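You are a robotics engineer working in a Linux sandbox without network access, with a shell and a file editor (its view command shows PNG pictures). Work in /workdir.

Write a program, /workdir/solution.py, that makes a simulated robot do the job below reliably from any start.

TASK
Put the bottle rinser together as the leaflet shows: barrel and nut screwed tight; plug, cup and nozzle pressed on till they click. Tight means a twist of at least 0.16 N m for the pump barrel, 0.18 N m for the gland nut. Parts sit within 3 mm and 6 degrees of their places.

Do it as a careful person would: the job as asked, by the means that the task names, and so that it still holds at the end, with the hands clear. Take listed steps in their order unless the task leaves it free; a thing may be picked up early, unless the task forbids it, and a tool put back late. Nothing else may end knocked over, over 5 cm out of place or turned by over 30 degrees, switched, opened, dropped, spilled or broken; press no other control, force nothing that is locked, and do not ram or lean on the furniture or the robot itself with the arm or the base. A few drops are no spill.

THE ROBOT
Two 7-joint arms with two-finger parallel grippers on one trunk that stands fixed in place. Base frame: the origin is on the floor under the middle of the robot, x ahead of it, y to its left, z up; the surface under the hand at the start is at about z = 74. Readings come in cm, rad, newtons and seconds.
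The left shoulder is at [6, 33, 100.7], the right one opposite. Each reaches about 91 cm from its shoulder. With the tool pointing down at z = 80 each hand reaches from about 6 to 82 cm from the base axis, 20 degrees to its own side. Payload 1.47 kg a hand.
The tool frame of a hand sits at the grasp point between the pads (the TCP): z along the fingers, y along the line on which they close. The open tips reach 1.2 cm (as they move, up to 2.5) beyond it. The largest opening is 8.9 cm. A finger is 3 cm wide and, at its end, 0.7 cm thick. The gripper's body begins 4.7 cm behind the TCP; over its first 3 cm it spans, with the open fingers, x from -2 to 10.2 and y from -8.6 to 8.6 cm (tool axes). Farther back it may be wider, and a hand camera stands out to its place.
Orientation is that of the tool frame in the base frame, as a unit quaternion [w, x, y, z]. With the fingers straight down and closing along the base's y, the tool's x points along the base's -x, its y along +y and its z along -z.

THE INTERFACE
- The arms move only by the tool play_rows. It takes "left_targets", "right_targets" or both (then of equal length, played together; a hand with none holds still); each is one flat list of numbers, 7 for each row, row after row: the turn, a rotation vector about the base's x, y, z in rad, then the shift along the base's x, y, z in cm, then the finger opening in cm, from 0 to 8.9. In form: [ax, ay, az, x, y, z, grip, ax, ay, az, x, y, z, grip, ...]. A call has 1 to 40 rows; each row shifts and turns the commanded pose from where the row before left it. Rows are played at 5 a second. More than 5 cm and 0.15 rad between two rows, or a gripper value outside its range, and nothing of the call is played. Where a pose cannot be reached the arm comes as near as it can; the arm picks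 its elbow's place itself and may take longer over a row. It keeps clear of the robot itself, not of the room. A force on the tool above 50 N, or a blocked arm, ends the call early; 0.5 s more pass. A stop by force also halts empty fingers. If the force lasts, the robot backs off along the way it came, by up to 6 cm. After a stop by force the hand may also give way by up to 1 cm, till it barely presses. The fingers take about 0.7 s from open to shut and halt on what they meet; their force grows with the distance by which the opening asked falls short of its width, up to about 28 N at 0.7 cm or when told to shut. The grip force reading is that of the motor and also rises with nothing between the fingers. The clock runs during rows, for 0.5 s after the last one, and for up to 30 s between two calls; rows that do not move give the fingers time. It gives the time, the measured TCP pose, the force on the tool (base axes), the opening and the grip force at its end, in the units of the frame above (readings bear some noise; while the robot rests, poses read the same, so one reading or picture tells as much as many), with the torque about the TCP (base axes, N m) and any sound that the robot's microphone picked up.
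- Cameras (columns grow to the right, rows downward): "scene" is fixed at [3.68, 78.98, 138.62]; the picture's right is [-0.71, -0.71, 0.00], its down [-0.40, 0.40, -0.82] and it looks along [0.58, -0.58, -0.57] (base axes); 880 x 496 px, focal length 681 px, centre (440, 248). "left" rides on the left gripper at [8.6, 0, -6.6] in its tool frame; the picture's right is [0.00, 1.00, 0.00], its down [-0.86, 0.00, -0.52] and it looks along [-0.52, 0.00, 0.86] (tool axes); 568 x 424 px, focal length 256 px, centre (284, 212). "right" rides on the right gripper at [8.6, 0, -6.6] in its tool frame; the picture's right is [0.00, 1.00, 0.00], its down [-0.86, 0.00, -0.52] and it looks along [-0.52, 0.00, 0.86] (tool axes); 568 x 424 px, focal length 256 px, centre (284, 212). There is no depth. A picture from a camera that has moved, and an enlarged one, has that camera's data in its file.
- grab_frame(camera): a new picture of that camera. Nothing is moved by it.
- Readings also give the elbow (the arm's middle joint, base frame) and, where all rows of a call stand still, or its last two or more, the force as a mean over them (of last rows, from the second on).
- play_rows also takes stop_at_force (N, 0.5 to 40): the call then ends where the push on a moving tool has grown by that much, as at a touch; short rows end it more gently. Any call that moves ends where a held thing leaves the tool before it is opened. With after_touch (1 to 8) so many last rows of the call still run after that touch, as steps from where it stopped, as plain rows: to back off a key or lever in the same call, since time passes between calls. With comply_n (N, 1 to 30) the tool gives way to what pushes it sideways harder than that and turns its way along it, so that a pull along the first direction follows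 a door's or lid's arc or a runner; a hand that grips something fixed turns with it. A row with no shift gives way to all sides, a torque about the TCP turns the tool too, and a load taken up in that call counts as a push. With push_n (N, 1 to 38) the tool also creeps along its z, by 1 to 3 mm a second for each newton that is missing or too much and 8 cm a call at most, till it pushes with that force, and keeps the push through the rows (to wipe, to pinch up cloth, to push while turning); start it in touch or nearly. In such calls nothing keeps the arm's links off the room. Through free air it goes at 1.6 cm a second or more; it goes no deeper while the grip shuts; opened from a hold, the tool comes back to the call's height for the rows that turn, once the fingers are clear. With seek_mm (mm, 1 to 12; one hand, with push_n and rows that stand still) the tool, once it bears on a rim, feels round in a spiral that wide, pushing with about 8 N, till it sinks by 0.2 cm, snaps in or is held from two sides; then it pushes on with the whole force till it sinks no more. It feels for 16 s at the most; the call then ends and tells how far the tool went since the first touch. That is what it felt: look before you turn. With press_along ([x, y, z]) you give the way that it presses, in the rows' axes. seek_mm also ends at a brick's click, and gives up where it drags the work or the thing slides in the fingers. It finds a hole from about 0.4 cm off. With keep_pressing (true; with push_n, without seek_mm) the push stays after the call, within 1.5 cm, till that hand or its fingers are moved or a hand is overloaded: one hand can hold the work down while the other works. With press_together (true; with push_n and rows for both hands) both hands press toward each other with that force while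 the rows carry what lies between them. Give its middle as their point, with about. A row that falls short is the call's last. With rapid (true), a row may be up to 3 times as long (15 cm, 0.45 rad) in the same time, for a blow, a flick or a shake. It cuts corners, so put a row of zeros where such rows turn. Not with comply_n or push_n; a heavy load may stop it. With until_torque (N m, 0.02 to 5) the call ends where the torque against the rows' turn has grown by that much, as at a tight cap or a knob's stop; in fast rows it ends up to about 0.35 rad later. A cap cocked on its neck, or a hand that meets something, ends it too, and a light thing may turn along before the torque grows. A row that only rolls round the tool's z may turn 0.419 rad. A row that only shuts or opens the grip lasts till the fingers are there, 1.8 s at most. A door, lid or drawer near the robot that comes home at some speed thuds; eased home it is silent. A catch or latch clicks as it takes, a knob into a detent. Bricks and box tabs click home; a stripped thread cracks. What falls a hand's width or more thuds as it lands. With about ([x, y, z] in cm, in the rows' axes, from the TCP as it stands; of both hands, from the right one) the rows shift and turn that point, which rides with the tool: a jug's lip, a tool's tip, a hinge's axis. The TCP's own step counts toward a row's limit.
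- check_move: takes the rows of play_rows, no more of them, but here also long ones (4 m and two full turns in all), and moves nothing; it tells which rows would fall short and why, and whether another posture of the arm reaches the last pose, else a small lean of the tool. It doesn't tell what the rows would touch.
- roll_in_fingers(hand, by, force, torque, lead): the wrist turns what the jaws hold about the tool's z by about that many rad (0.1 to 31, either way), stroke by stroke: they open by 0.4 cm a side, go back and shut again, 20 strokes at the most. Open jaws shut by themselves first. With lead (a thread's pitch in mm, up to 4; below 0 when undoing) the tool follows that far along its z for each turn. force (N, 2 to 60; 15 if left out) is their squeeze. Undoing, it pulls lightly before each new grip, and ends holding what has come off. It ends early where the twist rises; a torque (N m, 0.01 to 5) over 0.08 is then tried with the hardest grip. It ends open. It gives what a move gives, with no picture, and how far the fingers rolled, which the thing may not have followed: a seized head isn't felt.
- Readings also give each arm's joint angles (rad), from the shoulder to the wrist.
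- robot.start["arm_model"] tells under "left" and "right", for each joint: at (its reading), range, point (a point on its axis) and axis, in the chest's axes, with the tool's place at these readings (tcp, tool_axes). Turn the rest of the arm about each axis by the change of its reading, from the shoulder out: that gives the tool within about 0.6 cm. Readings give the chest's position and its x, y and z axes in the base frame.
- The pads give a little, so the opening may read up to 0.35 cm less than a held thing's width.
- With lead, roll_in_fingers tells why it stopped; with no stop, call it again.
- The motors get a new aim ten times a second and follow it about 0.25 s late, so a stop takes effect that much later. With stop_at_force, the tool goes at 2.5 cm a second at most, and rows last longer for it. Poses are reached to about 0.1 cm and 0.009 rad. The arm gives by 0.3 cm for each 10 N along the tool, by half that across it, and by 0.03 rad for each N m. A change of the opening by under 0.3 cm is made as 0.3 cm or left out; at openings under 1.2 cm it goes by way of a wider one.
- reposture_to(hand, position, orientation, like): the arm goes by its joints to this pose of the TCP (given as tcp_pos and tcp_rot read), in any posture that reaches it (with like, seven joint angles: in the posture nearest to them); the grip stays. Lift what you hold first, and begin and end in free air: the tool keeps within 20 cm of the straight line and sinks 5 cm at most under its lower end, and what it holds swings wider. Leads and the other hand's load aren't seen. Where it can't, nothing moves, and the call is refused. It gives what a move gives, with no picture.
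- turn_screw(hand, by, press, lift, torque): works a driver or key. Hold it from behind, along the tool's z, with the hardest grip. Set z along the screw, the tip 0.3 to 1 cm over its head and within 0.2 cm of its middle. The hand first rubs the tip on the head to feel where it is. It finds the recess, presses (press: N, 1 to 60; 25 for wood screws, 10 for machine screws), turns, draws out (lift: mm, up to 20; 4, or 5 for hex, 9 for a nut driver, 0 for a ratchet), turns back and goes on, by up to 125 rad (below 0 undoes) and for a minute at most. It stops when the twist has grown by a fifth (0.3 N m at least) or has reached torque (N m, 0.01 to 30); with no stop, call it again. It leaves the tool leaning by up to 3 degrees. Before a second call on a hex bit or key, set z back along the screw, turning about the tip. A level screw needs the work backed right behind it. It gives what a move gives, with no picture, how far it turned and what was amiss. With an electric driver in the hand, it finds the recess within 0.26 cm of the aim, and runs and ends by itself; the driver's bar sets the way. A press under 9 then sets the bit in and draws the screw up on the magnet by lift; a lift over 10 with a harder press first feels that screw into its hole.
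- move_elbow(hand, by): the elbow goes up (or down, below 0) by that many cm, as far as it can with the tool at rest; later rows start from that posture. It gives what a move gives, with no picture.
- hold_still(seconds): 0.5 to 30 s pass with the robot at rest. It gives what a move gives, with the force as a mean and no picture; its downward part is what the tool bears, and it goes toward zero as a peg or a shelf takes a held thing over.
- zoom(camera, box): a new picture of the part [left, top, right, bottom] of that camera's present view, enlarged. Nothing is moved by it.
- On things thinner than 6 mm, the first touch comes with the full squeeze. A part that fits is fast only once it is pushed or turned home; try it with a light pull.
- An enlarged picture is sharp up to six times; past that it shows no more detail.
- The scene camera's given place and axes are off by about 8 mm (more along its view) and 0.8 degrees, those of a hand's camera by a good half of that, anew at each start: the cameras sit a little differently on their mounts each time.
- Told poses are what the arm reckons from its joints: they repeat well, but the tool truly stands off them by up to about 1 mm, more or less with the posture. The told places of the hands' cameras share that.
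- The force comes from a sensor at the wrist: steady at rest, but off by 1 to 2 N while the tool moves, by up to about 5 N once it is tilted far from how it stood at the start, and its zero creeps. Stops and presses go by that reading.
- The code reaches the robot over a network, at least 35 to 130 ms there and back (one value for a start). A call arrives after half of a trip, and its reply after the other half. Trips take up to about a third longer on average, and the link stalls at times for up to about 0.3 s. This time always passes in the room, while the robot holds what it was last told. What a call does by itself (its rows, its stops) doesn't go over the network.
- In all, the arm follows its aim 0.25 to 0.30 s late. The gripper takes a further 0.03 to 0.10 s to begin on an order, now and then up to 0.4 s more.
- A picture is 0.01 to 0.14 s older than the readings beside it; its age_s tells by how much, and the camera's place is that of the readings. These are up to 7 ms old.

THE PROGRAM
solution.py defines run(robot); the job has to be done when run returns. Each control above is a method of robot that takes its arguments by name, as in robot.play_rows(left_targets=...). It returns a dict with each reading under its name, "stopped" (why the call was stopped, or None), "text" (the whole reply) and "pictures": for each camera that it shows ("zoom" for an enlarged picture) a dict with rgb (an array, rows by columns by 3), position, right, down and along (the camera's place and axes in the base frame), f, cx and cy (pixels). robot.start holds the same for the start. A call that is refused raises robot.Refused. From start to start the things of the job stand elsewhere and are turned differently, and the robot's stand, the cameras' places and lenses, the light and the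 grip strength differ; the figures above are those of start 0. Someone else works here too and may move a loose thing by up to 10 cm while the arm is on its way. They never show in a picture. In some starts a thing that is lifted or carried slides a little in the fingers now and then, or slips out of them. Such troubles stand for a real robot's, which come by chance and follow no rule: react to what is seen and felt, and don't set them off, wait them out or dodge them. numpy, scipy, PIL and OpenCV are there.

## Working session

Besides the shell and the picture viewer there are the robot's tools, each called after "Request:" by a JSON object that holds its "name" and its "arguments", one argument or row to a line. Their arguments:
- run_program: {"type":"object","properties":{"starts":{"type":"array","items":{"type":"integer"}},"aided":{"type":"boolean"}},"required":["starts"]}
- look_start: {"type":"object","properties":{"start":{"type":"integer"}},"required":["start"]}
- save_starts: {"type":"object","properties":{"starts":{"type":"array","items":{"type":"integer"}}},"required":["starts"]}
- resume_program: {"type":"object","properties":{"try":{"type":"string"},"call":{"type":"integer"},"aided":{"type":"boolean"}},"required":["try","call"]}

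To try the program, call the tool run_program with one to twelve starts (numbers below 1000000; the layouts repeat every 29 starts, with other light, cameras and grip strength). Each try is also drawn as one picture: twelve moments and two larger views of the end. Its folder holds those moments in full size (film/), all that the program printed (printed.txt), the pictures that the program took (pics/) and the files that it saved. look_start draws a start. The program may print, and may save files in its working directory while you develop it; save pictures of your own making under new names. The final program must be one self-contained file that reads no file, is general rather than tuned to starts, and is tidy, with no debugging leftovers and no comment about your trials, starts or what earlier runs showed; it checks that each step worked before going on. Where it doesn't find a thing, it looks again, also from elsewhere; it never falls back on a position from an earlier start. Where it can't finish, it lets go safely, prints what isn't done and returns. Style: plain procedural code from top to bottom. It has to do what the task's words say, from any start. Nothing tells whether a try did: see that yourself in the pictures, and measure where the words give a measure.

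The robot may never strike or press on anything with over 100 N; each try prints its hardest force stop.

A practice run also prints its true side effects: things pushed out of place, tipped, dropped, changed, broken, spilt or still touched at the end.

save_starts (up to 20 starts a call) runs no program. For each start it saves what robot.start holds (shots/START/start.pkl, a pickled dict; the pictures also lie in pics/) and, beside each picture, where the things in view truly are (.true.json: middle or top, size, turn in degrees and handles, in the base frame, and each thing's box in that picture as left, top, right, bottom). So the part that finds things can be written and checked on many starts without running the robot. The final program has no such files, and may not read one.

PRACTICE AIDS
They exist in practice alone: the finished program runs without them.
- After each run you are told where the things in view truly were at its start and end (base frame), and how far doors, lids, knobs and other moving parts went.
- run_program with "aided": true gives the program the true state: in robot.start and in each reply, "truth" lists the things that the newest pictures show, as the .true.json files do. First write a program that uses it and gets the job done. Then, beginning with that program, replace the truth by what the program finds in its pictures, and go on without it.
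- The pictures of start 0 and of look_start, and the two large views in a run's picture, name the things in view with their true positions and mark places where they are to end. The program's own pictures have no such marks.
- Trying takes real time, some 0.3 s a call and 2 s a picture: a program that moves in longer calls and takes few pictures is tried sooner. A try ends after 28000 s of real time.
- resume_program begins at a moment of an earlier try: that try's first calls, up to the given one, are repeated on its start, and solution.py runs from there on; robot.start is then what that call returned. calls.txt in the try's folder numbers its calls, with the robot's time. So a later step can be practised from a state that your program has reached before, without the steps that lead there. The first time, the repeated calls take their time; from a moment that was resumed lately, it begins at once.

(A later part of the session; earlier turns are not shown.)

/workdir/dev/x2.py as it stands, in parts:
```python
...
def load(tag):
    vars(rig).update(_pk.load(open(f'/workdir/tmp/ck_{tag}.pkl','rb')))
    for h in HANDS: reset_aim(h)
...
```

```bash
cd /workdir && cat dev/lib.py tmp/v8.py tmp/r8.sh tmp/v4.py tmp/v7.py; for f in 7 8 9 10 11 12 13 14 15 16 17 18; do echo "--- e$f"; cat dev/e$f.py; done
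```

```text
import sys,glob,json,pickle
for f in ('src/a_head.py','src/b_arm.py','src/c_fit.py','src/d_find.py','dev/tools.py'): exec(compile(open('/workdir/'+f).read(),f,'exec'))
NAMES={'rinser bowl':'bowl','strainer ring':'strainer','seal ring':'seal','valve ball':'ball','spring':'spring','plunger':'plunger','guide bush':'bush','drip grid':'grid','drain plug':'plug','pump barrel':'barrel','gland nut':'nut','bottle cup':'cup','spray nozzle':'nozzle'}
STARTS=(0,1,2,3,5,6,7,8,9,10,11,12,13,15)
def dataset(s,calibrated=True):
    d=pickle.load(open(f'/workdir/data/sv/{s}.pkl','rb'))
    D=SimpleNamespace(s=s,wide=[SimpleNamespace(**v) for v in d['views']],close={n:[SimpleNamespace(**v) for v in vs] for n,vs in d['close'].items()},truth={NAMES.get(k,k):t for k,t in d['truth'].items()},mount=d['mount'],start=d['start'],pictures=d['pictures'])
    if calibrated:
        D.mount=pickle.load(open(f'/workdir/data/sv/m{s}.pkl','rb'))
        for v in D.wide+sum(D.close.values(),[]): v.camera=v.tool@D.mount[v.hand]
    D.upright={n:frame([*t['centre'][:2],t['foot_top_z'][0]]) for n,t in D.truth.items() if n in SECTIONS and t['tilt']==0}
    return D
exec(open('/workdir/dev/lib.py').read())
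import time
cv2.setNumThreads(1)
mode=sys.argv[1]; names=sys.argv[2].split(',') if len(sys.argv)>2 and sys.argv[2]!='all' else list(COLOURS)
SS=list(map(int,sys.argv[3:])) or STARTS
R={}
for s in SS:
    D=dataset(s)
    f=f'/workdir/data/sv/f{s}.pkl'
    if not _os.path.exists(f): find_furniture(D.wide); pickle.dump((rig.boards,rig.leaflet,rig.ground),open(f,'wb'))
    rig.boards,rig.leaflet,rig.ground=pickle.load(open(f,'rb'))
    g=f'/workdir/data/sv/p{s}.pkl'; rig.loose=pickle.load(open(g,'rb')) if _os.path.exists(g) else {}
    for n in names:
        vs=D.wide if mode=='wide' else D.close.get(n)
        if not vs: continue
        t0=time.time(); r=locate(n,vs); t=D.truth[n]
        if not r: print(s,n,'NONE'); continue
        p=r[0][1]; e=middle_of(n,p)-t['centre']; tl=np.degrees(tilt_of(p)); tt=t['tilt']
        if n in('seal','strainer','spring'): tt=min(tt,180-tt); tl=min(tl,180-tl)
        if n=='ball': tt=tl
        if mode=='wide': rig.loose[n]=p; pickle.dump(rig.loose,open(g,'wb'))
        R.setdefault(n,[]).append([r[0][0],r[1][0] if len(r)>1 else 0,np.linalg.norm(e),abs(tl-tt),time.time()-t0])
        if np.linalg.norm(e)>(0.4 if mode=='wide' else 0.22) or abs(tl-tt)>(8 if mode=='wide' else 3): print(s,n,'err',e.round(2),'tilt',round(tl),tt,[(round(a,2),np.linalg.norm(middle_of(n,b)-t['centre']).round(1)) for a,b in r])
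for n,x in R.items():
    x=np.array(x); print(f'{n:9} score min {x[:,0].min():.2f} med {np.median(x[:,0]):.2f} second max {x[:,1].max():.2f} margin {(x[:,0]-x[:,1]).min():.2f} err med {np.median(x[:,2]):.2f} tilt med {np.median(x[:,3]):.1f} max {x[:,3].max():.1f} t {x[:,4].mean():.1f}')
export OMP_NUM_THREADS=1 OPENBLAS_NUM_THREADS=1
cd /workdir
python3 tmp/v8.py wide ${1:-all} > tmp/o2.txt 2>&1 &
sleep ${2:-0}; python3 tmp/v8.py close ${1:-all} > tmp/o1.txt 2>&1; wait
sed 's/np.float64//g; s/[()]//g' tmp/o1.txt tmp/o2.txt
exec(open('/workdir/dev/lib.py').read())
def surface(name,step=0.04):
    sec=SECTIONS[name]; out=[]
    for a,b in zip(sec[:-1],sec[1:]):
        n=int(np.linalg.norm(b-a)/step)+1
        for r,z in a+(b-a)*np.arange(n)[:,None]/n:
            t=np.linspace(0,2*np.pi,int(6.3*r/step)+1); out.append(np.c_[r*np.cos(t),r*np.sin(t),0*t+z])
    return np.concatenate(out)
SF={n:surface(n,0.1 if n in('bowl','grid') else 0.04) for n in SECTIONS}
rng=np.random.default_rng(0); px={}
for s in STARTS:
    D=dataset(s)
    for v in D.wide:
        im=cv2.GaussianBlur(v.rgb,(0,0),0.8).astype(float)+4; 
        ref=np.median(im.reshape(-1,3)[::17]/im.reshape(-1,3)[::17,1:2],axis=0)
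        def add(n,u):
            if len(u)>10:
                c=im[u[:,1],u[:,0]][rng.choice(len(u),60)]; px.setdefault(n,[]).append(np.c_[np.log(c[:,0]/c[:,1]),np.log(c[:,2]/c[:,1]),c.max(1),np.tile(np.log(ref[[0,2]]),(60,1))])
        for n,p in D.upright.items():
            P=carry(p,SF[n]); 
            if behind_fingers(v,P[::50],0.8).any(): continue
            u=project(v,P).round().astype(int)
            if (u<0).any() or (u>[1135,847]).any(): continue
            m=np.zeros(im.shape[:2],np.uint8); m[u[:,1],u[:,0]]=1; m=cv2.erode(cv2.morphologyEx(m,cv2.MORPH_CLOSE,np.ones((3,3))),np.ones((4,4)))
            add(n,np.argwhere(m)[:,::-1])
        for n,P in (('table',np.c_[rng.uniform(30,43,300),rng.uniform(-30,40,300),np.full(300,74)]),('board',np.c_[rng.uniform(-8,8,(300,2))+D.truth['pump board']['centre'][:2],np.full(300,75)])):
            u=project(v,P).round().astype(int); ok=((u>0)&(u<[1135,847])).all(1)&~behind_fingers(v,P,1.5); add(n,u[ok])

col=dict(bowl=(255,0,0),cup=(140,0,0),strainer=(0,0,255),nut=(0,190,190),seal=(255,140,0),bush=(0,160,0),plunger=(200,200,0),plug=(0,0,0),nozzle=(110,110,110),barrel=(238,130,238),grid=(200,0,200),table=(210,180,140),board=(139,69,19))
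def plot(f,xr,yr,gx,gy):
    im=np.full((600,600,3),255,np.uint8); U=lambda x,y:(int((x-xr[0])/(xr[1]-xr[0])*600),int(600-(y-yr[0])/(yr[1]-yr[0])*600))
    for x in np.arange(np.ceil(xr[0]/gx)*gx,xr[1],gx): cv2.line(im,U(x,yr[0]),U(x,yr[1]),(225,)*3); cv2.putText(im,f'{x:.1f}',(U(x,0)[0],595),0,0.4,(0,0,0))
    for y in np.arange(np.ceil(yr[0]/gy)*gy,yr[1],gy): cv2.line(im,U(xr[0],y),U(xr[1],y),(225,)*3); cv2.putText(im,f'{y:.1f}',(0,U(0,y)[1]),0,0.4,(0,0,0))
    for n,c in col.items():
        for x,y in zip(*f(np.concatenate(px[n]))): cv2.circle(im,U(x,y),0,c,-1)
    return im
_Im.fromarray(np.hstack([plot(lambda X:(X[:,0],X[:,1]),(-1,2.4),(-2,0.8),0.2*2,0.2),plot(lambda X:(X[:,0]-X[:,3],X[:,1]-X[:,4]),(-0.8,1.2),(-1,1),0.2,0.2),plot(lambda X:(X[:,0]-X[:,3]-X[:,1]+X[:,4],X[:,2]),(-1,1),(0,260),0.2,20)])).save('/workdir/tmp/a.png')
X=np.concatenate(px['table']); print(np.percentile(X[:,3:],[0,10,50,90,100],axis=0)); print(np.percentile(X[:,:3],[0,1,10,50,90,99,100],axis=0))
exec(open('/workdir/dev/lib.py').read())
from scipy.optimize import minimize
DS=[]
for s in (1,3,5,8,9,12):
    D=dataset(s); find_furniture(D.wide); DS.append((D.wide+sum(D.close.values(),[]),dict(rig.boards)))
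for b,x,y,r,h,ri in (('pump board',10,8.5,1,1.4,0),('pump board',10,0,1.6,0.8,1.15),('pump board',10,-8.5,.4,1.4,0),('pump board',0,8.5,.45,.8,0),('pump board',-10,8.5,1.05,.6,.6),('pump board',-10,0,1,.2,.6),('pump board',-10,-8.5,.65,.8,0),('grid board',-10.5,-5,1.05,.7,0)):
    obs=[(v,B[b]) for vs,B in DS for v in vs if (abs(project(v,carry(B[b],[x,y,0]))/v.rgb.shape[1::-1]-0.5)<0.45).all() and np.linalg.norm(v.camera[:3,3]-carry(B[b],[x,y,0]))<42]
    q=np.array([x,y,r,h,ri],float)
    for reach in (0.4,0.3,0.3,0.2,0.15,0.1,0.07,0.07):
        SECTIONS['peg']=np.array([(q[4],0),(q[2],0),(q[2],q[3]),(q[4],q[3]),(q[4],0)]); S=[];M=[];W=[]
        for v,B in obs:
            pose=B@frame([q[0],q[1],0]); P,Dr=edges_in(v,'peg',pose); ways,miss,st=match_edges(v,P,Dr,reach)
            L=carry(inverse(pose),P); w=ways@pose[:3,:3]; rr=np.hypot(L[:,0],L[:,1]); rad=(w[:,:2]*L[:,:2]).sum(1)/rr; outer=rr>q[2]-.01
            S.append(np.c_[w[:,:2],rad*outer,w[:,2]*L[:,2]/q[3],rad*~outer]);M.append(miss);W.append(st)
        q+=robust_step(np.concatenate(S),np.concatenate(M),np.concatenate(W),reach,np.ones(5),np.zeros(5))
    print(b,q.round(2),len(obs),np.median([agreement('peg',B@frame([q[0],q[1],0]),v) for v,B in obs]).round(2))
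--- e7
def run(robot):
    begin(robot); rig.mount,rig.bowl,_=_pk.load(open('/workdir/tmp/cal0.pkl','rb'))
    h='left'
    held=pick(h,'strainer',0.8,5.39,1.0)
    held=hover(h,'strainer',held,Z,4.0,0.5); lower(h,'strainer',held,Z,0.6,0.5); rel(h,6.4); see_bowl(h); st=check(h,'strainer',Z,0.8)
    a=np.radians(-24); off=turn([0,0,a])@[4.87,-2.28,0]
    d=check(h,'drain',off,0.8,[('strainer',st)]); rig.off=(d[:3,3]-rig.bowl[:3,3])*[1,1,0]; log('drain',rig.off,np.linalg.norm(rig.off))
    park(h); save('a')
    h='right'; az=np.arctan2(rig.off[1],rig.off[0])
    held=pick(h,'plug',1.0,1.8,-0.6)
    held=hover(h,'plug',held,rig.off,2.6,az)
    d=check(h,'drain',rig.off,0.8,[('plug',tool_pose(h)@held)]); off=(d[:3,3]-rig.bowl[:3,3])*[1,1,0]
    lower(h,'plug',held,off,0.7,az)
    r=play(h,still_rows(h,10),push_n=15); log('pushed',(tool_pose(h)@held)[:3,3]-rig.bowl[:3,3]-off,rest(h))
    r=play(h,still_rows(h,10),push_n=25); log('pushed',(tool_pose(h)@held)[:3,3]-rig.bowl[:3,3]-off,rest(h))
    inhand(h,'plug',held)
    rel(h,2.6); see_bowl(h); check(h,'plug',off,0.9); park(h); save('b')
    h='left'
    held=pick(h,'seal',0.2,3.6,1.0,squeeze=0.4)
    held=hover(h,'seal',held,Z,4.0,0.5); lower(h,'seal',held,Z,3.0,0.5); rel(h,4.6); see_bowl(h); check(h,'seal',Z,1.35,[('strainer',frame(rig.bowl[:3,3]+0.8*UP)),('bowl',rig.bowl)])
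    save('c')
--- e8
def run(robot):
    begin(robot); load('b')
    h='left'; name='seal'; pose=frame([49.6,39.25,75.0])
    for hold,o in ((0.05,3.35),(0.05,3.0),(0.05,2.6),(0.15,3.0),(0.15,2.6),(0.0,3.2)):
        g=pointing_down(pose[:3,3]+hold*UP,1.0)@frame([0,0,-tip_reach(3.2)])
        rig.grip[h]=4.4
        cross_over(h,shifted(g,2*UP)); move(h,g,1); rest(h)
        set_grip(h,o); f=rest(h); log(hold,o,opening_of(h),rig.reading[h+'_finger_force'],f,tool_pose(h)[2,3]-tip_reach(o))
        move(h,shifted(g,1.5*UP),0.3); rest(h,2)
        shot(zoom_on(h,pose[:3,3]+UP,2.5),[],f'{hold} {o}')
        move(h,g,0.3);set_grip(h,4.4)
--- e9
def run(robot):
    begin(robot); load('b'); rig.mount['left']=rig.told_mount['left']; rig.mount['right']=rig.told_mount['right']
    calibrate('right',rig.bowl); park('right'); rig.bowl=calibrate('left',rig.bowl)
    h='left'
    held=pick(h,'seal',0.03,3.6,1.0,squeeze=0.8)
    held=hover(h,'seal',held,Z,4.0,0.5); rig.held=held; save('s')
    align(h,tool_for(held,rig.bowl[:3,3]+3.35*UP,0.5),held[:3,3])
    rel(h,5.5); see_bowl(h); p=seal_pose(h)
    if p[2,2]<0.95: p=sweep(h,p)
    if p[2,2]<0.95: return
    save('c')
    held=pick(h,'barrel',3.2,3.42,0.6)
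    held=hover(h,'barrel',held,Z,4.0,-0.4,high=94); lower(h,'barrel',held,Z,1.8,-0.4)
    rig.held=held; save('d')
    for k in range(3):
        r=call('roll_in_fingers',hand=h,by=6.28,lead=3,torque=0.22); reset_aim(h); log((tool_pose(h)@held)[:3,3]-rig.bowl[:3,3])
        see_bowl(h); check(h,'barrel',Z,(tool_pose(h)@held)[2,3]-rig.bowl[2,3])
--- e10
def run(robot):
    begin(robot); load('c')
    h='left'; p=seal_pose(h)
    high=-unit(p[:3,2]*[1,1,0]); az=np.arctan2(high[1],high[0]); log('high side',az)
    yaw=az if posture_for(h,pointing_down([37,3,80],az)) is not None else az+np.pi
    g=pointing_down(rig.bowl[:3,3]+UP*(3.33+tip_reach(0))-2.0*high,yaw)
    rig.grip[h]=0; cross_over(h,shifted(g,3*UP)); move(h,g,0.5,stop_at_force=3); shot(zoom_on(h,rig.bowl[:3,3]+2.5*UP,4),[])
    for k in range(3):
        move(h,shifted(g,high*(k+1)*0.9),0.3,stop_at_force=3); shot(zoom_on(h,rig.bowl[:3,3]+2.5*UP,4),[])
    rel(h,4); see_bowl(h); seal_pose(h)
--- e11
def run(robot):
    begin(robot); load('b'); h='left'; rng=np.random.default_rng(0)
    cross_over(h,pointing_down([37,3,95],0.5))
    for gain in (0.4,0.8):
        n=[align(h,pointing_down(np.array([37,3,90])+rng.normal(size=3),0.5+rng.normal()*0.1),[0,0,3],0.03,gain) for k in range(14)]
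        log('gain',gain,np.mean(n))
--- e12
def run(robot):
    begin(robot); load('d'); h='left'; reset_aim(h); rig.grip[h]=5
    see_bowl(h)
    g=pointing_down(rig.bowl[:3,3]+7.6*UP,3.0); cross_over(h,g); rest(h); see_bowl(h); g=pointing_down(rig.bowl[:3,3]+7.6*UP,3.0); align(h,g,[0,0,2]); set_grip(h,0)
    play(h,still_rows(h,5),push_n=10)
    for k in range(30):
        r=call('play_rows',left_targets=[0,0,-0.1,0,0,0,0]); r=call('hold_still',seconds=0.5); log(k,r['left_mean force'],r['left_torque'],r['left_tcp_pos'],r['text'][-60:] if 'heard' in r['text'] else '')
--- e13
def run(robot):
    begin(robot); load('d'); h='left'; reset_aim(h); rig.grip[h]=0; rig.fitted=[('strainer',0.8),('barrel',1.87)]
    rig.bowl=frame([36.5,2.8,74.02]); rel(h,5.5,7); see_bowl(h); check(h,'barrel',Z,1.87,stack()[:1])
    held=pick(h,'ball',0.25,1.4,0.3)
    held=hover(h,'ball',held,Z,10.2,0.5); lower(h,'ball',held,Z,9.2,0.5); rel(h,2.6,3); snap(h,9,2,'ball in')
    held=pick(h,'spring',3.0,2.15,0.3,squeeze=0.35)
    held=hover(h,'spring',held,Z,10.0,0.5); align(h,tool_for(held,rig.bowl[:3,3]+9.6*UP,0.5),held[:3,3]); lower(h,'spring',held,Z,6.5,0.5); rel(h,3.3,3); snap(h,9,2,'spring in')
    park(h); save('e')
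    h='right'; yaw=radial(h,TRUE['plunger'])-np.pi
    held=pick(h,'plunger',6.2,0.89,yaw,pitch=0.25)
    held=hover(h,'plunger',held,Z,10.0,-2.0,high=98); align(h,tool_for(held,rig.bowl[:3,3]+9.6*UP,-2.0),held[:3,3]); lower(h,'plunger',held,Z,6.5,-2.0)
    rel(h,2.5,5); see_bowl(h); check(h,'plunger',Z,7.7,stack()); save('f')
--- e14
def run(robot):
    begin(robot); load('f'); h='right'; rig.fitted+=[('plunger',7.66)]
    held=pick(h,'bush',1.3,1.81,-0.6)
    held=hover(h,'bush',held,Z,17.8,-0.6,high=98); q=check(h,'plunger',Z,7.66,stack()[:2]+[('bush',tool_pose(h)@held)])
    align(h,tool_for(held,rig.bowl[:3,3]+17.4*UP,-0.6),held[:3,3]); lower(h,'bush',held,Z,8.6,-0.6,step=0.4)
    snap(h,10,3,'bush'); rel(h,3.5,10); see_bowl(h); check(h,'bush',Z,8.77,stack()); rig.fitted+=[('bush',8.77)]; save('g')
    set_grip(h,4.3)
    g=pointing_down(rig.bowl[:3,3]+13.5*UP,-0.6); move(h,g,1); f0=rest(h)
    for k in range(10):
        move(h,shifted(g,-0.3*(k+1)*UP)); f=rest(h)-f0; log(tool_pose(h)[2,3]-rig.bowl[2,3],f)
        if f[2]>15: break
    snap(h,12,6); up(h,98)
--- e15
def run(robot):
    begin(robot); load('g'); h='right'
    held=pick(h,'nut',0.8,4.2,-0.6)
    held=hover(h,'nut',held,Z,17.8,-0.6,high=98)
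    align(h,tool_for(held,rig.bowl[:3,3]+11.3*UP,-0.6),held[:3,3]); lower(h,'nut',held,Z,9.45,-0.6,step=0.4)
    snap(h,10,3,'nut'); rel(h,5.5,10); see_bowl(h); q=check(h,'nut',Z,8.95,stack()); save('h')
    y0=radial(h,rig.bowl[:3,3])-np.pi+1.6; z=q[2,3]-rig.bowl[2,3]
    for k in range(7):
        g=lean_grip(z+0.75,y0,0.32,-0.9,1.9)
        if k==0: cross_over(h,shifted(g,11*UP))
        else: play(h,orbit(h,3.2))
        move(h,g,1.5,stop_at_force=5); rest(h); see_bowl(h); q=check(h,'nut',Z,z,stack()); z=q[2,3]-rig.bowl[2,3]
        align(h,lean_grip(z+0.75,y0,0.32,-0.9,1.9),[-0.9,0,1.9],0.05); set_grip(h,0)
        r=play(h,orbit(h,-3.2,lead=0.3),until_torque=0.08); z-=0.15
        if r['stopped']: break
        set_grip(h,5.2)
    rest(h); rig.z=z; save('i'); snap(h,10,3,'nut')
--- e16
def run(robot):
    begin(robot); load('i'); h='right'; set_grip(h,5.2); see_bowl(h); q=check(h,'nut',Z,8.5,stack())
    y0=radial(h,rig.bowl[:3,3])-np.pi+0.6
    align(h,lean_grip(8.5+0.75,y0,0.32,-0.9,1.9),[-0.9,0,1.9],0.05); t0=twist(h); log('zero',t0); set_grip(h,0); log(twist(h)-t0)
    play(h,still_rows(h,5),push_n=12,press_along=press_dir(h)); log(twist(h)-t0)
    for k in range(12):
        play(h,orbit(h,-0.1,0.05)); t=twist(h)-t0; log(t)
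        if t[3]>0.33: break
    set_grip(h,5.2); log(twist(h)-t0); see_bowl(h); check(h,'nut',Z,8.5,stack()); up(h,98); rig.fitted+=[('nut',8.5)]; park(h); save('j')
    h='left'; pose=frame(TRUE['grid']); yaw=1.2
    cross_over(h,aim_at(pose[:3,3],26,yaw,0)); rest(h); v=zoom_on(h,pose[:3,3],10); pose=fit('grid',pose,[v],[.4,.2,.1,.05],FLAT); shot(v,[('grid',pose)]); log(P(pose))
    g=pointing_down(pose[:3,3]+1.75*UP,yaw,-0.65)@frame([-0.9,0,-1.85]); rig.grip[h]=6.7
    cross_over(h,shifted(g,8*UP)); move(h,g,1,stop_at_force=5); rest(h); held=inverse(tool_pose(h))@pose; set_grip(h,0); held[1,3]=0; up(h,82); log(rest(h)); held=inhand(h,'grid',held,True)
    yaw=1.6; held=hover(h,'grid',held,Z,17.8,yaw,high=98)
    align(h,tool_for(held,rig.bowl[:3,3]+11*UP,yaw),held[:3,3]); lower(h,'grid',held,Z,5.2,yaw,step=0.4)
    snap(h,8,6,'grid'); rel(h,6.7,13); check(h,'grid',Z,5.4,stack()); park(h); save('k')
--- e17
def run(robot):
    begin(robot); load('j')
    h='left'; pose=frame(TRUE['grid']); yaw=1.2
    cross_over(h,aim_at(pose[:3,3],26,yaw,0)); rest(h); v=zoom_on(h,pose[:3,3],10); pose=fit('grid',pose,[v],[.4,.2,.1,.05],FLAT); log(P(pose))
    g=pointing_down(pose[:3,3]+1.75*UP,yaw,-0.65)@frame([-0.9,0,-1.85]); rig.grip[h]=6.7
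    cross_over(h,shifted(g,8*UP)); move(h,g,1,stop_at_force=5); rest(h); held=inverse(tool_pose(h))@pose; set_grip(h,0); held[1,3]=0
    log(opening_of(h),np.degrees(held[:2,2])); held=inhand(h,'grid',held,True); shot(zoom_on(h,pose[:3,3]+1.5*UP,4),[])
    up(h,81); log(rest(h)); held=inhand(h,'grid',held,True); g=rig.aim[h]
    for k in range(5):
        play(h,rows_through(h,[shifted(g,[-8,-8,2]),g],3.5)); rest(h); log(opening_of(h)); held=inhand(h,'grid',held)
        if opening_of(h)<3: return
    yaw=1.6; held=hover(h,'grid',held,Z,17.8,yaw,high=98)
    if opening_of(h)<3: return
    align(h,tool_for(held,rig.bowl[:3,3]+11*UP,yaw),held[:3,3]); lower(h,'grid',held,Z,5.2,yaw,step=0.4)
    snap(h,8,6,'grid'); rel(h,6.7,13); cross_over(h,aim_at(rig.bowl[:3,3]+6*UP,30,yaw,0)); rest(h); see_bowl(h); check(h,'grid',Z,5.4,stack()); park(h); save('k')
--- e18
def run(robot):
    begin(robot); load('j'); h='left'; rig.grip[h]=0
    if opening_of(h)<3: return
    held=inverse(pointing_down([0,0,0],0,-0.65)); held[:3,3]=[1.957,0.011,3.27]
    yaw=1.6; held=hover(h,'grid',held,Z,17.8,yaw,high=98)
    if opening_of(h)<3: return
    align(h,tool_for(held,rig.bowl[:3,3]+11*UP,yaw),held[:3,3]); lower(h,'grid',held,Z,5.2,yaw,step=0.4)
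    snap(h,8,6,'grid'); rel(h,6.7,13); cross_over(h,aim_at(rig.bowl[:3,3]+6*UP,30,yaw,0)); rest(h); see_bowl(h); check(h,'grid',Z,5.4,stack()); park(h); rig.fitted+=[('grid',5.4)]; save('k')
    h='right'; yaw=radial(h,TRUE['cup'])-np.pi
    held=pick(h,'cup',2.6,5.4,yaw,pitch=0.2); yaw=-2.0
    held=hover(h,'cup',held,Z,17.8,yaw,high=98)
    if opening_of(h)<3: return
    check(h,'plunger',Z,7.66,stack()[:2]+stack()[3:]+[('cup',tool_pose(h)@held)])
    align(h,tool_for(held,rig.bowl[:3,3]+17.4*UP,yaw),held[:3,3]); lower(h,'cup',held,Z,12,yaw,step=0.4)
    for f in (8,14,20,26):
        r=play(h,still_rows(h,5),push_n=f,press_along=press_dir(h)); log((tool_pose(h)@held)[:3,3]-rig.bowl[:3,3],opening_of(h))
        if 'snap' in r['text']: break
    inhand(h,'cup',held,True); rel(h,6.6,5); see_bowl(h); check(h,'cup',Z,12.36); rig.fitted+=[('cup',12.36)]; save('l')
    held=pick(h,'nozzle',0.5,1.7,-0.6); yaw=-1.0
    held=hover(h,'nozzle',held,Z,17.8,yaw,high=98)
    if opening_of(h)<1: return
    align(h,tool_for(held,rig.bowl[:3,3]+17.4*UP,yaw),held[:3,3]); lower(h,'nozzle',held,Z,15,yaw,step=0.25)
    for f in (8,14,20,26):
        r=play(h,still_rows(h,5),push_n=f,press_along=press_dir(h)); log((tool_pose(h)@held)[:3,3]-rig.bowl[:3,3],opening_of(h))
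        if 'snap' in r['text']: break
    inhand(h,'nozzle',held,True); rel(h,3,5); see_bowl(h); check(h,'nozzle',Z,16.1); save('m'); park(h)
```

View /workdir/start0/pics/000_scene.png

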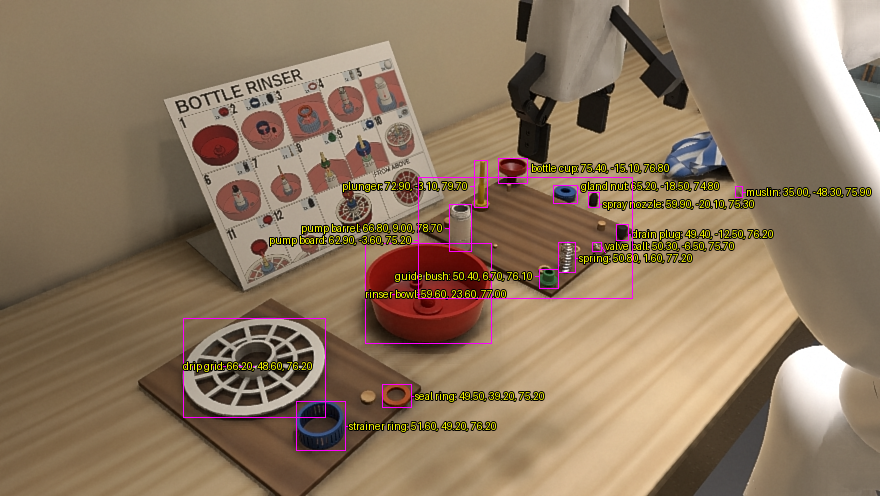

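```bash
cd /workdir && ls pics data/sv runs | head -150; python3 -c "
import json
d=json.load(open('shots/3/pics/000_scene.true.json')) if __import__('os').path.exists('shots/3/pics/000_scene.true.json') else None
print(d)
"; ls shots/3 shots/3/pics
```

```text
data/sv:
0.pkl
1.pkl
10.pkl
11.pkl
12.pkl
13.pkl
15.pkl
2.pkl
3.pkl
5.pkl
6.pkl
7.pkl
8.pkl
9.pkl
f0.pkl
f1.pkl
f10.pkl
f11.pkl
f12.pkl
f13.pkl
f15.pkl
f2.pkl
f3.pkl
f5.pkl
f6.pkl
f7.pkl
f8.pkl
f9.pkl
m0.pkl
m1.pkl
m10.pkl
m11.pkl
m12.pkl
m13.pkl
m15.pkl
m2.pkl
m3.pkl
m5.pkl
m6.pkl
m7.pkl
m8.pkl
m9.pkl
p0.pkl
p1.pkl
p10.pkl
p11.pkl
p12.pkl
p13.pkl
p15.pkl
p2.pkl
p3.pkl
p5.pkl
p6.pkl
p7.pkl
p8.pkl
p9.pkl

pics:

runs:
002_start0
003_start0
004_start0
005_start0
006_start0
007_start0
008_start0
009_start0
010_start0
011_start0
012_start0
013_start0
014_start0
015_start0
016_start0
017_start0
018_start0
019_start0
020_start0
021_start0
022_start0
023_start0
024_start0
025_start0
026_start0
027_start0
028_start3
029_start3
029_start6
029_start7
029_start8
030_start0
030_start1
030_start10
030_start11
030_start12
030_start13
030_start15
030_start2
030_start3
030_start5
030_start6
030_start9
{'time_s': 0.0, 'things': [{'name': 'rinser bowl', 'centre': [64.7, 12.3, 77.0], 'size': [17.9, 17.9, 6.0], 'yaw': 89.0, 'tilt': 0, 'foot_top_z': [74.0, 80.0], 'box': [370, 200, 465, 280]}, {'name': 'strainer ring', 'centre': [48.8, 38.3, 76.0], 'size': [5.4, 5.4, 2.4], 'yaw': -164.0, 'tilt': 20, 'foot_top_z': [73.8, 78.3], 'box': [436, 366, 473, 405]}, {'name': 'seal ring', 'centre': [55.9, 48.2, 74.9], 'size': [3.6, 3.6, 0.5], 'yaw': 104.0, 'tilt': 24, 'foot_top_z': [73.8, 76.1], 'box': [376, 420, 400, 445]}, {'name': 'valve ball', 'centre': [64.8, -17.1, 75.7], 'size': [1.4, 1.4, 1.4], 'yaw': -144.0, 'tilt': 0, 'foot_top_z': [75.0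, 76.4]}, {'name': 'spring', 'centre': [50.9, -30.2, 76.2], 'size': [2.2, 2.1, 4.5], 'yaw': 72.0, 'tilt': 0, 'foot_top_z': [74.0, 78.5], 'box': [528, 128, 536, 148]}, {'name': 'plunger', 'centre': [73.5, -14.0, 79.7], 'size': [2.2, 2.2, 9.5], 'yaw': 90.0, 'tilt': 0, 'foot_top_z': [75.0, 84.5], 'box': [418, 127, 428, 162]}, {'name': 'guide bush', 'centre': [64.1, -3.4, 76.1], 'size': [2.9, 2.9, 2.2], 'yaw': 110.0, 'tilt': 0, 'foot_top_z': [75.0, 77.2], 'box': [440, 189, 453, 203]}, {'name': 'drip grid', 'centre': [68.5, 36.5, 76.2], 'size': [18.0, 18.0, 2.4], 'yaw': 90.0, 'tilt': 0, 'foot_top_z': [75.0, 77.4], 'box': [291, 298, 400, 391]}, {'name': 'drain plug', 'centre': [56.3, -4.6, 76.2], 'size': [1.8, 1.8, 2.4], 'yaw': -129.0, 'tilt': 0, 'foot_top_z': [75.0, 77.4], 'box': [479, 193, 488, 205]}, {'name': 'pump barrel', 'centre': [81.0, 2.8, 75.7], 'size': [3.4, 3.4, 7.5], 'yaw': -2.0, 'tilt': 91, 'foot_top_z': [73.5, 77.8], 'box': [349, 181, 378, 214]}, {'name': 'gland nut', 'centre': [58.3, -27.4, 75.5], 'size': [4.2, 4.2, 1.6], 'yaw': 18.0, 'tilt': 21, 'foot_top_z': [73.8, 77.2], 'box': [491, 136, 510, 147]}, {'name': 'bottle cup', 'centre': [80.7, -22.3, 75.8], 'size': [5.4, 5.1, 3.6], 'yaw': 143.0, 'tilt': 55, 'foot_top_z': [72.0, 79.6], 'box': [395, 121, 415, 142]}, {'name': 'spray nozzle', 'centre': [53.5, -10.7, 76.3], 'size': [1.7, 1.7, 2.6], 'yaw': 50.0, 'tilt': 0, 'foot_top_z': [75.0, 77.6], 'box': [499, 179, 507, 192]}, {'name': 'grid board', 'centre': [64.0, 36.5, 74.8], 'size': [22.0, 29.0, 1.7], 'yaw': -90.0, 'tilt': 0, 'foot_top_z': [74.0, 75.7], 'box': [260, 281, 473, 444]}]}
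shots/3:
pics
start.pkl

shots/3/pics:
000_left.json
000_left.png
000_left.true.json
000_right.json
000_right.png
000_right.true.json
000_scene.json
000_scene.png
000_scene.true.json
```

```bash
cd /workdir && cat > tmp/t2.py <<'E'
import json,glob
N={'rinser bowl':'bowl','strainer ring':'strainer','seal ring':'seal','valve ball':'ball','spring':'spring','plunger':'plunger','guide bush':'bush','drip grid':'grid','drain plug':'plug','pump barrel':'barrel','gland nut':'nut','bottle cup':'cup','spray nozzle':'nozzle'}
T={}
for s in range(20):
    d={}
    for f in glob.glob(f'shots/{s}/pics/*.true.json'):
        for t in json.load(open(f))['things']: d[N.get(t['name'],t['name'])]=t
    T[s]=d
for n in list(N.values())+['pump board','grid board']:
    print(n,' '.join(f"{s}:({d[n]['centre'][0]:.0f},{d[n]['centre'][1]:.0f}{',t%d'%d[n]['tilt'] if d[n]['tilt']>2 else ''}{',y%d'%d[n]['yaw'] if d[n]['tilt']>40 and n!='ball' else ''})" for s,d in T.items() if n in d))
print({k for d in T.values() for k in d})
for s,d in T.items(): print(s,[(k,t['centre'],t['size']) for k,t in d.items() if k not in N.values() and 'board' not in k])
E
python3 tmp/t2.py; cat dev/e5.py dev/e6.py
```

```text
bowl 0:(60,24) 1:(68,14) 2:(64,7) 3:(65,12) 4:(55,4) 5:(65,18) 6:(72,8) 7:(66,16) 8:(69,19) 9:(65,22) 10:(62,7) 11:(71,19) 12:(56,18) 13:(69,8) 14:(66,18) 15:(72,17) 16:(62,18) 17:(63,8) 18:(63,3) 19:(57,16)
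strainer 0:(52,49) 1:(46,46) 2:(43,38,t12) 3:(49,38,t20) 4:(48,44,t12) 5:(47,55) 6:(54,41) 7:(50,40) 8:(44,51) 9:(54,58) 10:(45,36) 11:(53,52,t22) 12:(48,53,t12) 13:(50,42,t16) 14:(55,54,t19) 15:(54,49) 16:(47,50,t12) 17:(49,37) 18:(43,33) 19:(49,55)
seal 0:(50,39) 1:(51,36) 2:(51,28) 3:(56,48,t24) 4:(50,27) 5:(56,40) 6:(67,21,t21) 7:(63,30,t25) 8:(49,43,t23) 9:(49,40,t27) 10:(53,26) 11:(64,38) 12:(55,32) 13:(50,25) 14:(65,35) 15:(54,38) 16:(51,35) 17:(52,22) 18:(49,20) 19:(54,34)
ball 0:(50,-6) 1:(66,-6) 2:(56,-11) 3:(65,-17) 4:(50,-26) 5:(50,-13) 6:(63,-31) 7:(57,-1) 8:(51,-10) 9:(53,1) 10:(60,-36) 11:(57,-15) 12:(59,-11) 13:(55,-26) 14:(61,-18) 15:(67,-9) 16:(52,-24) 17:(50,-21) 18:(54,-27) 19:(62,-14)
spring 0:(51,2) 1:(58,-14) 2:(61,-21) 3:(51,-30) 4:(51,-20) 5:(59,-2) 6:(59,-15) 7:(66,-25) 8:(47,6,t90,y94) 9:(64,-15) 10:(59,-9) 11:(64,-10) 12:(47,-11,t90,y-85) 13:(54,-23) 14:(70,2) 15:(62,-10) 16:(60,-3) 17:(56,-24) 18:(56,-38) 19:(64,-26)
plunger 0:(73,-3) 1:(74,-9) 2:(74,-19) 3:(74,-14) 4:(73,-20) 5:(74,-9) 6:(79,-20) 7:(78,-9) 8:(74,-4) 9:(74,-4) 10:(74,-19) 11:(79,-9) 12:(74,-9) 13:(74,-19) 14:(78,-9) 15:(78,-9) 16:(74,-9) 17:(74,-19) 18:(73,-24) 19:(74,-9)
bush 0:(50,7) 1:(60,-19) 2:(53,-36) 3:(64,-3) 4:(59,-9) 5:(61,-9) 6:(69,-15) 7:(53,-19,t39) 8:(53,-19) 9:(59,3) 10:(59,-17) 11:(69,-5) 12:(66,-6) 13:(66,-14) 14:(60,-13) 15:(65,-23,t36) 16:(58,-23) 17:(52,-28) 18:(50,-30) 19:(58,-10)
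grid 0:(66,49) 1:(64,51) 2:(64,29) 3:(68,36) 4:(68,32) 5:(68,42) 6:(71,37) 7:(70,45) 8:(64,43) 9:(68,48) 10:(68,32) 11:(73,53) 12:(68,49) 13:(69,40) 14:(76,52) 15:(72,40) 16:(69,50) 17:(68,33) 18:(66,30) 19:(68,42)
plug 0:(49,-12) 1:(59,-9) 2:(47,-17,t90,y108) 3:(56,-5) 4:(61,-15) 5:(55,-10) 6:(63,-27) 7:(62,-12) 8:(59,7) 9:(50,-4) 10:(53,-19) 11:(62,-2) 12:(55,-5) 13:(55,-11) 14:(65,-7) 15:(57,-13) 16:(58,-12) 17:(52,-34) 18:(64,-23) 19:(60,-25)
barrel 0:(67,9) 1:(72,-3) 2:(69,-8) 3:(81,3,t91,y-2) 4:(76,-8) 5:(52,10,t90,y-179) 6:(66,-3,t91,y-180) 7:(76,0) 8:(69,5) 9:(71,2) 10:(77,-8) 11:(63,8,t90,y-179) 12:(73,-4) 13:(68,-25) 14:(64,3) 15:(73,-8) 16:(70,8,t90,y171) 17:(55,-2,t91,y4) 18:(67,-19) 19:(72,-4)
nut 0:(65,-18) 1:(62,-25) 2:(54,-28,t4) 3:(58,-27,t21) 4:(57,-27) 5:(64,-17) 6:(55,-9,t25) 7:(66,0) 8:(58,1) 9:(53,-20) 10:(66,-32,t23) 11:(56,-24) 12:(61,-19) 13:(66,-32,t24) 14:(54,-15,t24) 15:(69,-15) 16:(57,2) 17:(64,-34) 18:(63,-38,t14) 19:(56,-3)
cup 0:(75,-15) 1:(73,-20) 2:(67,-27) 3:(81,-22,t55,y143) 4:(74,-31) 5:(69,1) 6:(76,-29) 7:(76,-18) 8:(66,-14) 9:(70,-20,t55,y-47) 10:(77,-29) 11:(80,-3) 12:(78,-18) 13:(79,-33,t55,y-149) 14:(76,2) 15:(75,2) 16:(68,-13) 17:(81,-31,t55,y141) 18:(75,-36) 19:(76,-18)
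nozzle 0:(60,-20) 1:(58,-2) 2:(65,-36) 3:(54,-11) 4:(54,-16) 5:(64,-24) 6:(60,-23) 7:(63,-7) 8:(65,-5) 9:(60,-20) 10:(62,-22) 11:(68,-20) 12:(51,-17) 13:(60,-8) 14:(63,-23) 15:(62,-2) 16:(57,-16) 17:(59,-30) 18:(59,-22) 19:(56,-19)
pump board 0:(63,-4) 1:(64,-9) 2:(64,-19) 4:(63,-20) 5:(64,-9) 6:(69,-19) 7:(68,-9) 8:(64,-4) 9:(64,-4) 10:(64,-19) 11:(69,-9) 12:(64,-9) 13:(64,-19) 14:(68,-9) 15:(68,-9) 16:(64,-9) 17:(64,-18) 18:(63,-24)
grid board 1:(64,42) 2:(59,29) 3:(64,36) 4:(64,32) 6:(67,33) 15:(67,41)
{'cup', 'plunger', 'spring', 'muslin', 'grid', 'bowl', 'strainer', 'blue glass cloth', 'barrel', 'bush', 'seal', 'pump board', 'nozzle', 'nut', 'plug', 'grid board', 'ball'}
def run(robot):
    begin(robot)
    for h in HANDS: reposture(h,PARK[h],posture_for(h,PARK[h]))
    bowl=calibrate('left',frame([59.6,23.6,74]))
    g=pointing_down(bowl[:3,3]+4.1*UP,0.8)
    cross_over('left',shifted(g,10*UP)); set_grip('left',4); move('left',g,2); set_grip('left',0)
    move('left',shifted(g,4*UP),1); move('left',pointing_down([40,23,82],0.8)); move('left',pointing_down([37,3,82],0.4))
    move('left',pointing_down([37,3,77.8],0.4),1,stop_at_force=4); set_grip('left',4); up('left',92); set_grip('left',OPEN)
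    bowl=frame([37,3,74.1])
    m=rig.mount['left']; rig.mount['left']=rig.told_mount['left']
    bl=calibrate('left',bowl)
    # touch the table, and try fine positioning
    for h,xy in (('left',[36,22]),('right',[36,-18])):
        g=pointing_down([*xy,80],0.6 if h=='left' else -0.6)
        cross_over(h,shifted(g,12*UP)); set_grip(h,1.8); move(h,g)
        for d in ([0,0,0],[0,0,0],[0.05,0,0],[0,0.05,0],[0.2,0.1,0],[0,0,0]):
            g=shifted(g,d); r=move(h,g); a=tool_pose(h); rest(); b=tool_pose(h); rest(); c=zoom_on(h,g[:3,3],3).tool
            log('fine',d,a[:3,3]-g[:3,3],b[:3,3]-g[:3,3],c[:3,3]-g[:3,3],np.degrees(turn_vector(c[:3,:3]@g[:3,:3].T)))
        move(h,shifted(g,-3*UP)); move(h,shifted(g,-4*UP),0.1,stop_at_force=2); log('touch',h,force_on(h),tool_pose(h)[2,3]-tip_reach(opening_of(h)))
        for k in range(3): play(h,[np.r_[0,0,0,0,0,0.04,1.8]]); log('touch',h,force_on(h),tool_pose(h)[2,3]-tip_reach(opening_of(h)))
        up(h,95); set_grip(h,OPEN)
        if h=='left': park(h)
    br=calibrate('right',bowl); park('right')
    _pk.dump((rig.mount,bl,br),open('/workdir/tmp/cal0.pkl','wb'))
def run(robot):
    begin(robot)
    h='left'
    g=pointing_down([37,3,88],0.6)
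    cross_over(h,shifted(g,8*UP)); move(h,g); rest(); p0=tool_pose(h); cmd=np.zeros(6)
    def st(d,n=1):
        nonlocal cmd
        d=np.array(d,float); cmd=cmd+d
        play(h,[np.r_[d/n,OPEN]]*n); T=tool_pose(h)
        e=np.r_[turn_vector(T[:3,:3]@p0[:3,:3].T),T[:3,3]-p0[:3,3]]
        log('st',d[3:],np.degrees(d[:3]),'err',e[3:]-cmd[3:],np.degrees(e[:3]-cmd[:3]),joints_of(h))
    for ax in (4,3):
        for s in [1]*8+[-1]*8:
            d=np.zeros(6); d[ax]=0.03*s; st(d)
    for s in [1]*5+[-1]*5:
        d=np.zeros(6); d[0]=0.002*s; st(d)
    for k in range(6): st([0,0,0,0,0,-0.4],2)
    for k in range(4): st([0,0,0,0,0,1],2); st([0,0,0,0,0,-1],2)
    for k in range(4): st([0,0,0,0,0,0],2)Traceback (most recent call last):
  File "/workdir/tmp/t2.py", line 12, in <module>
    for s,d in T.items(): print(s,[(k,t['centre'],t['size']) for k,t in d.items() if k not in N.values() and 'board' not in k])
                                                  ~^^^^^^^^
KeyError: 'size'
```

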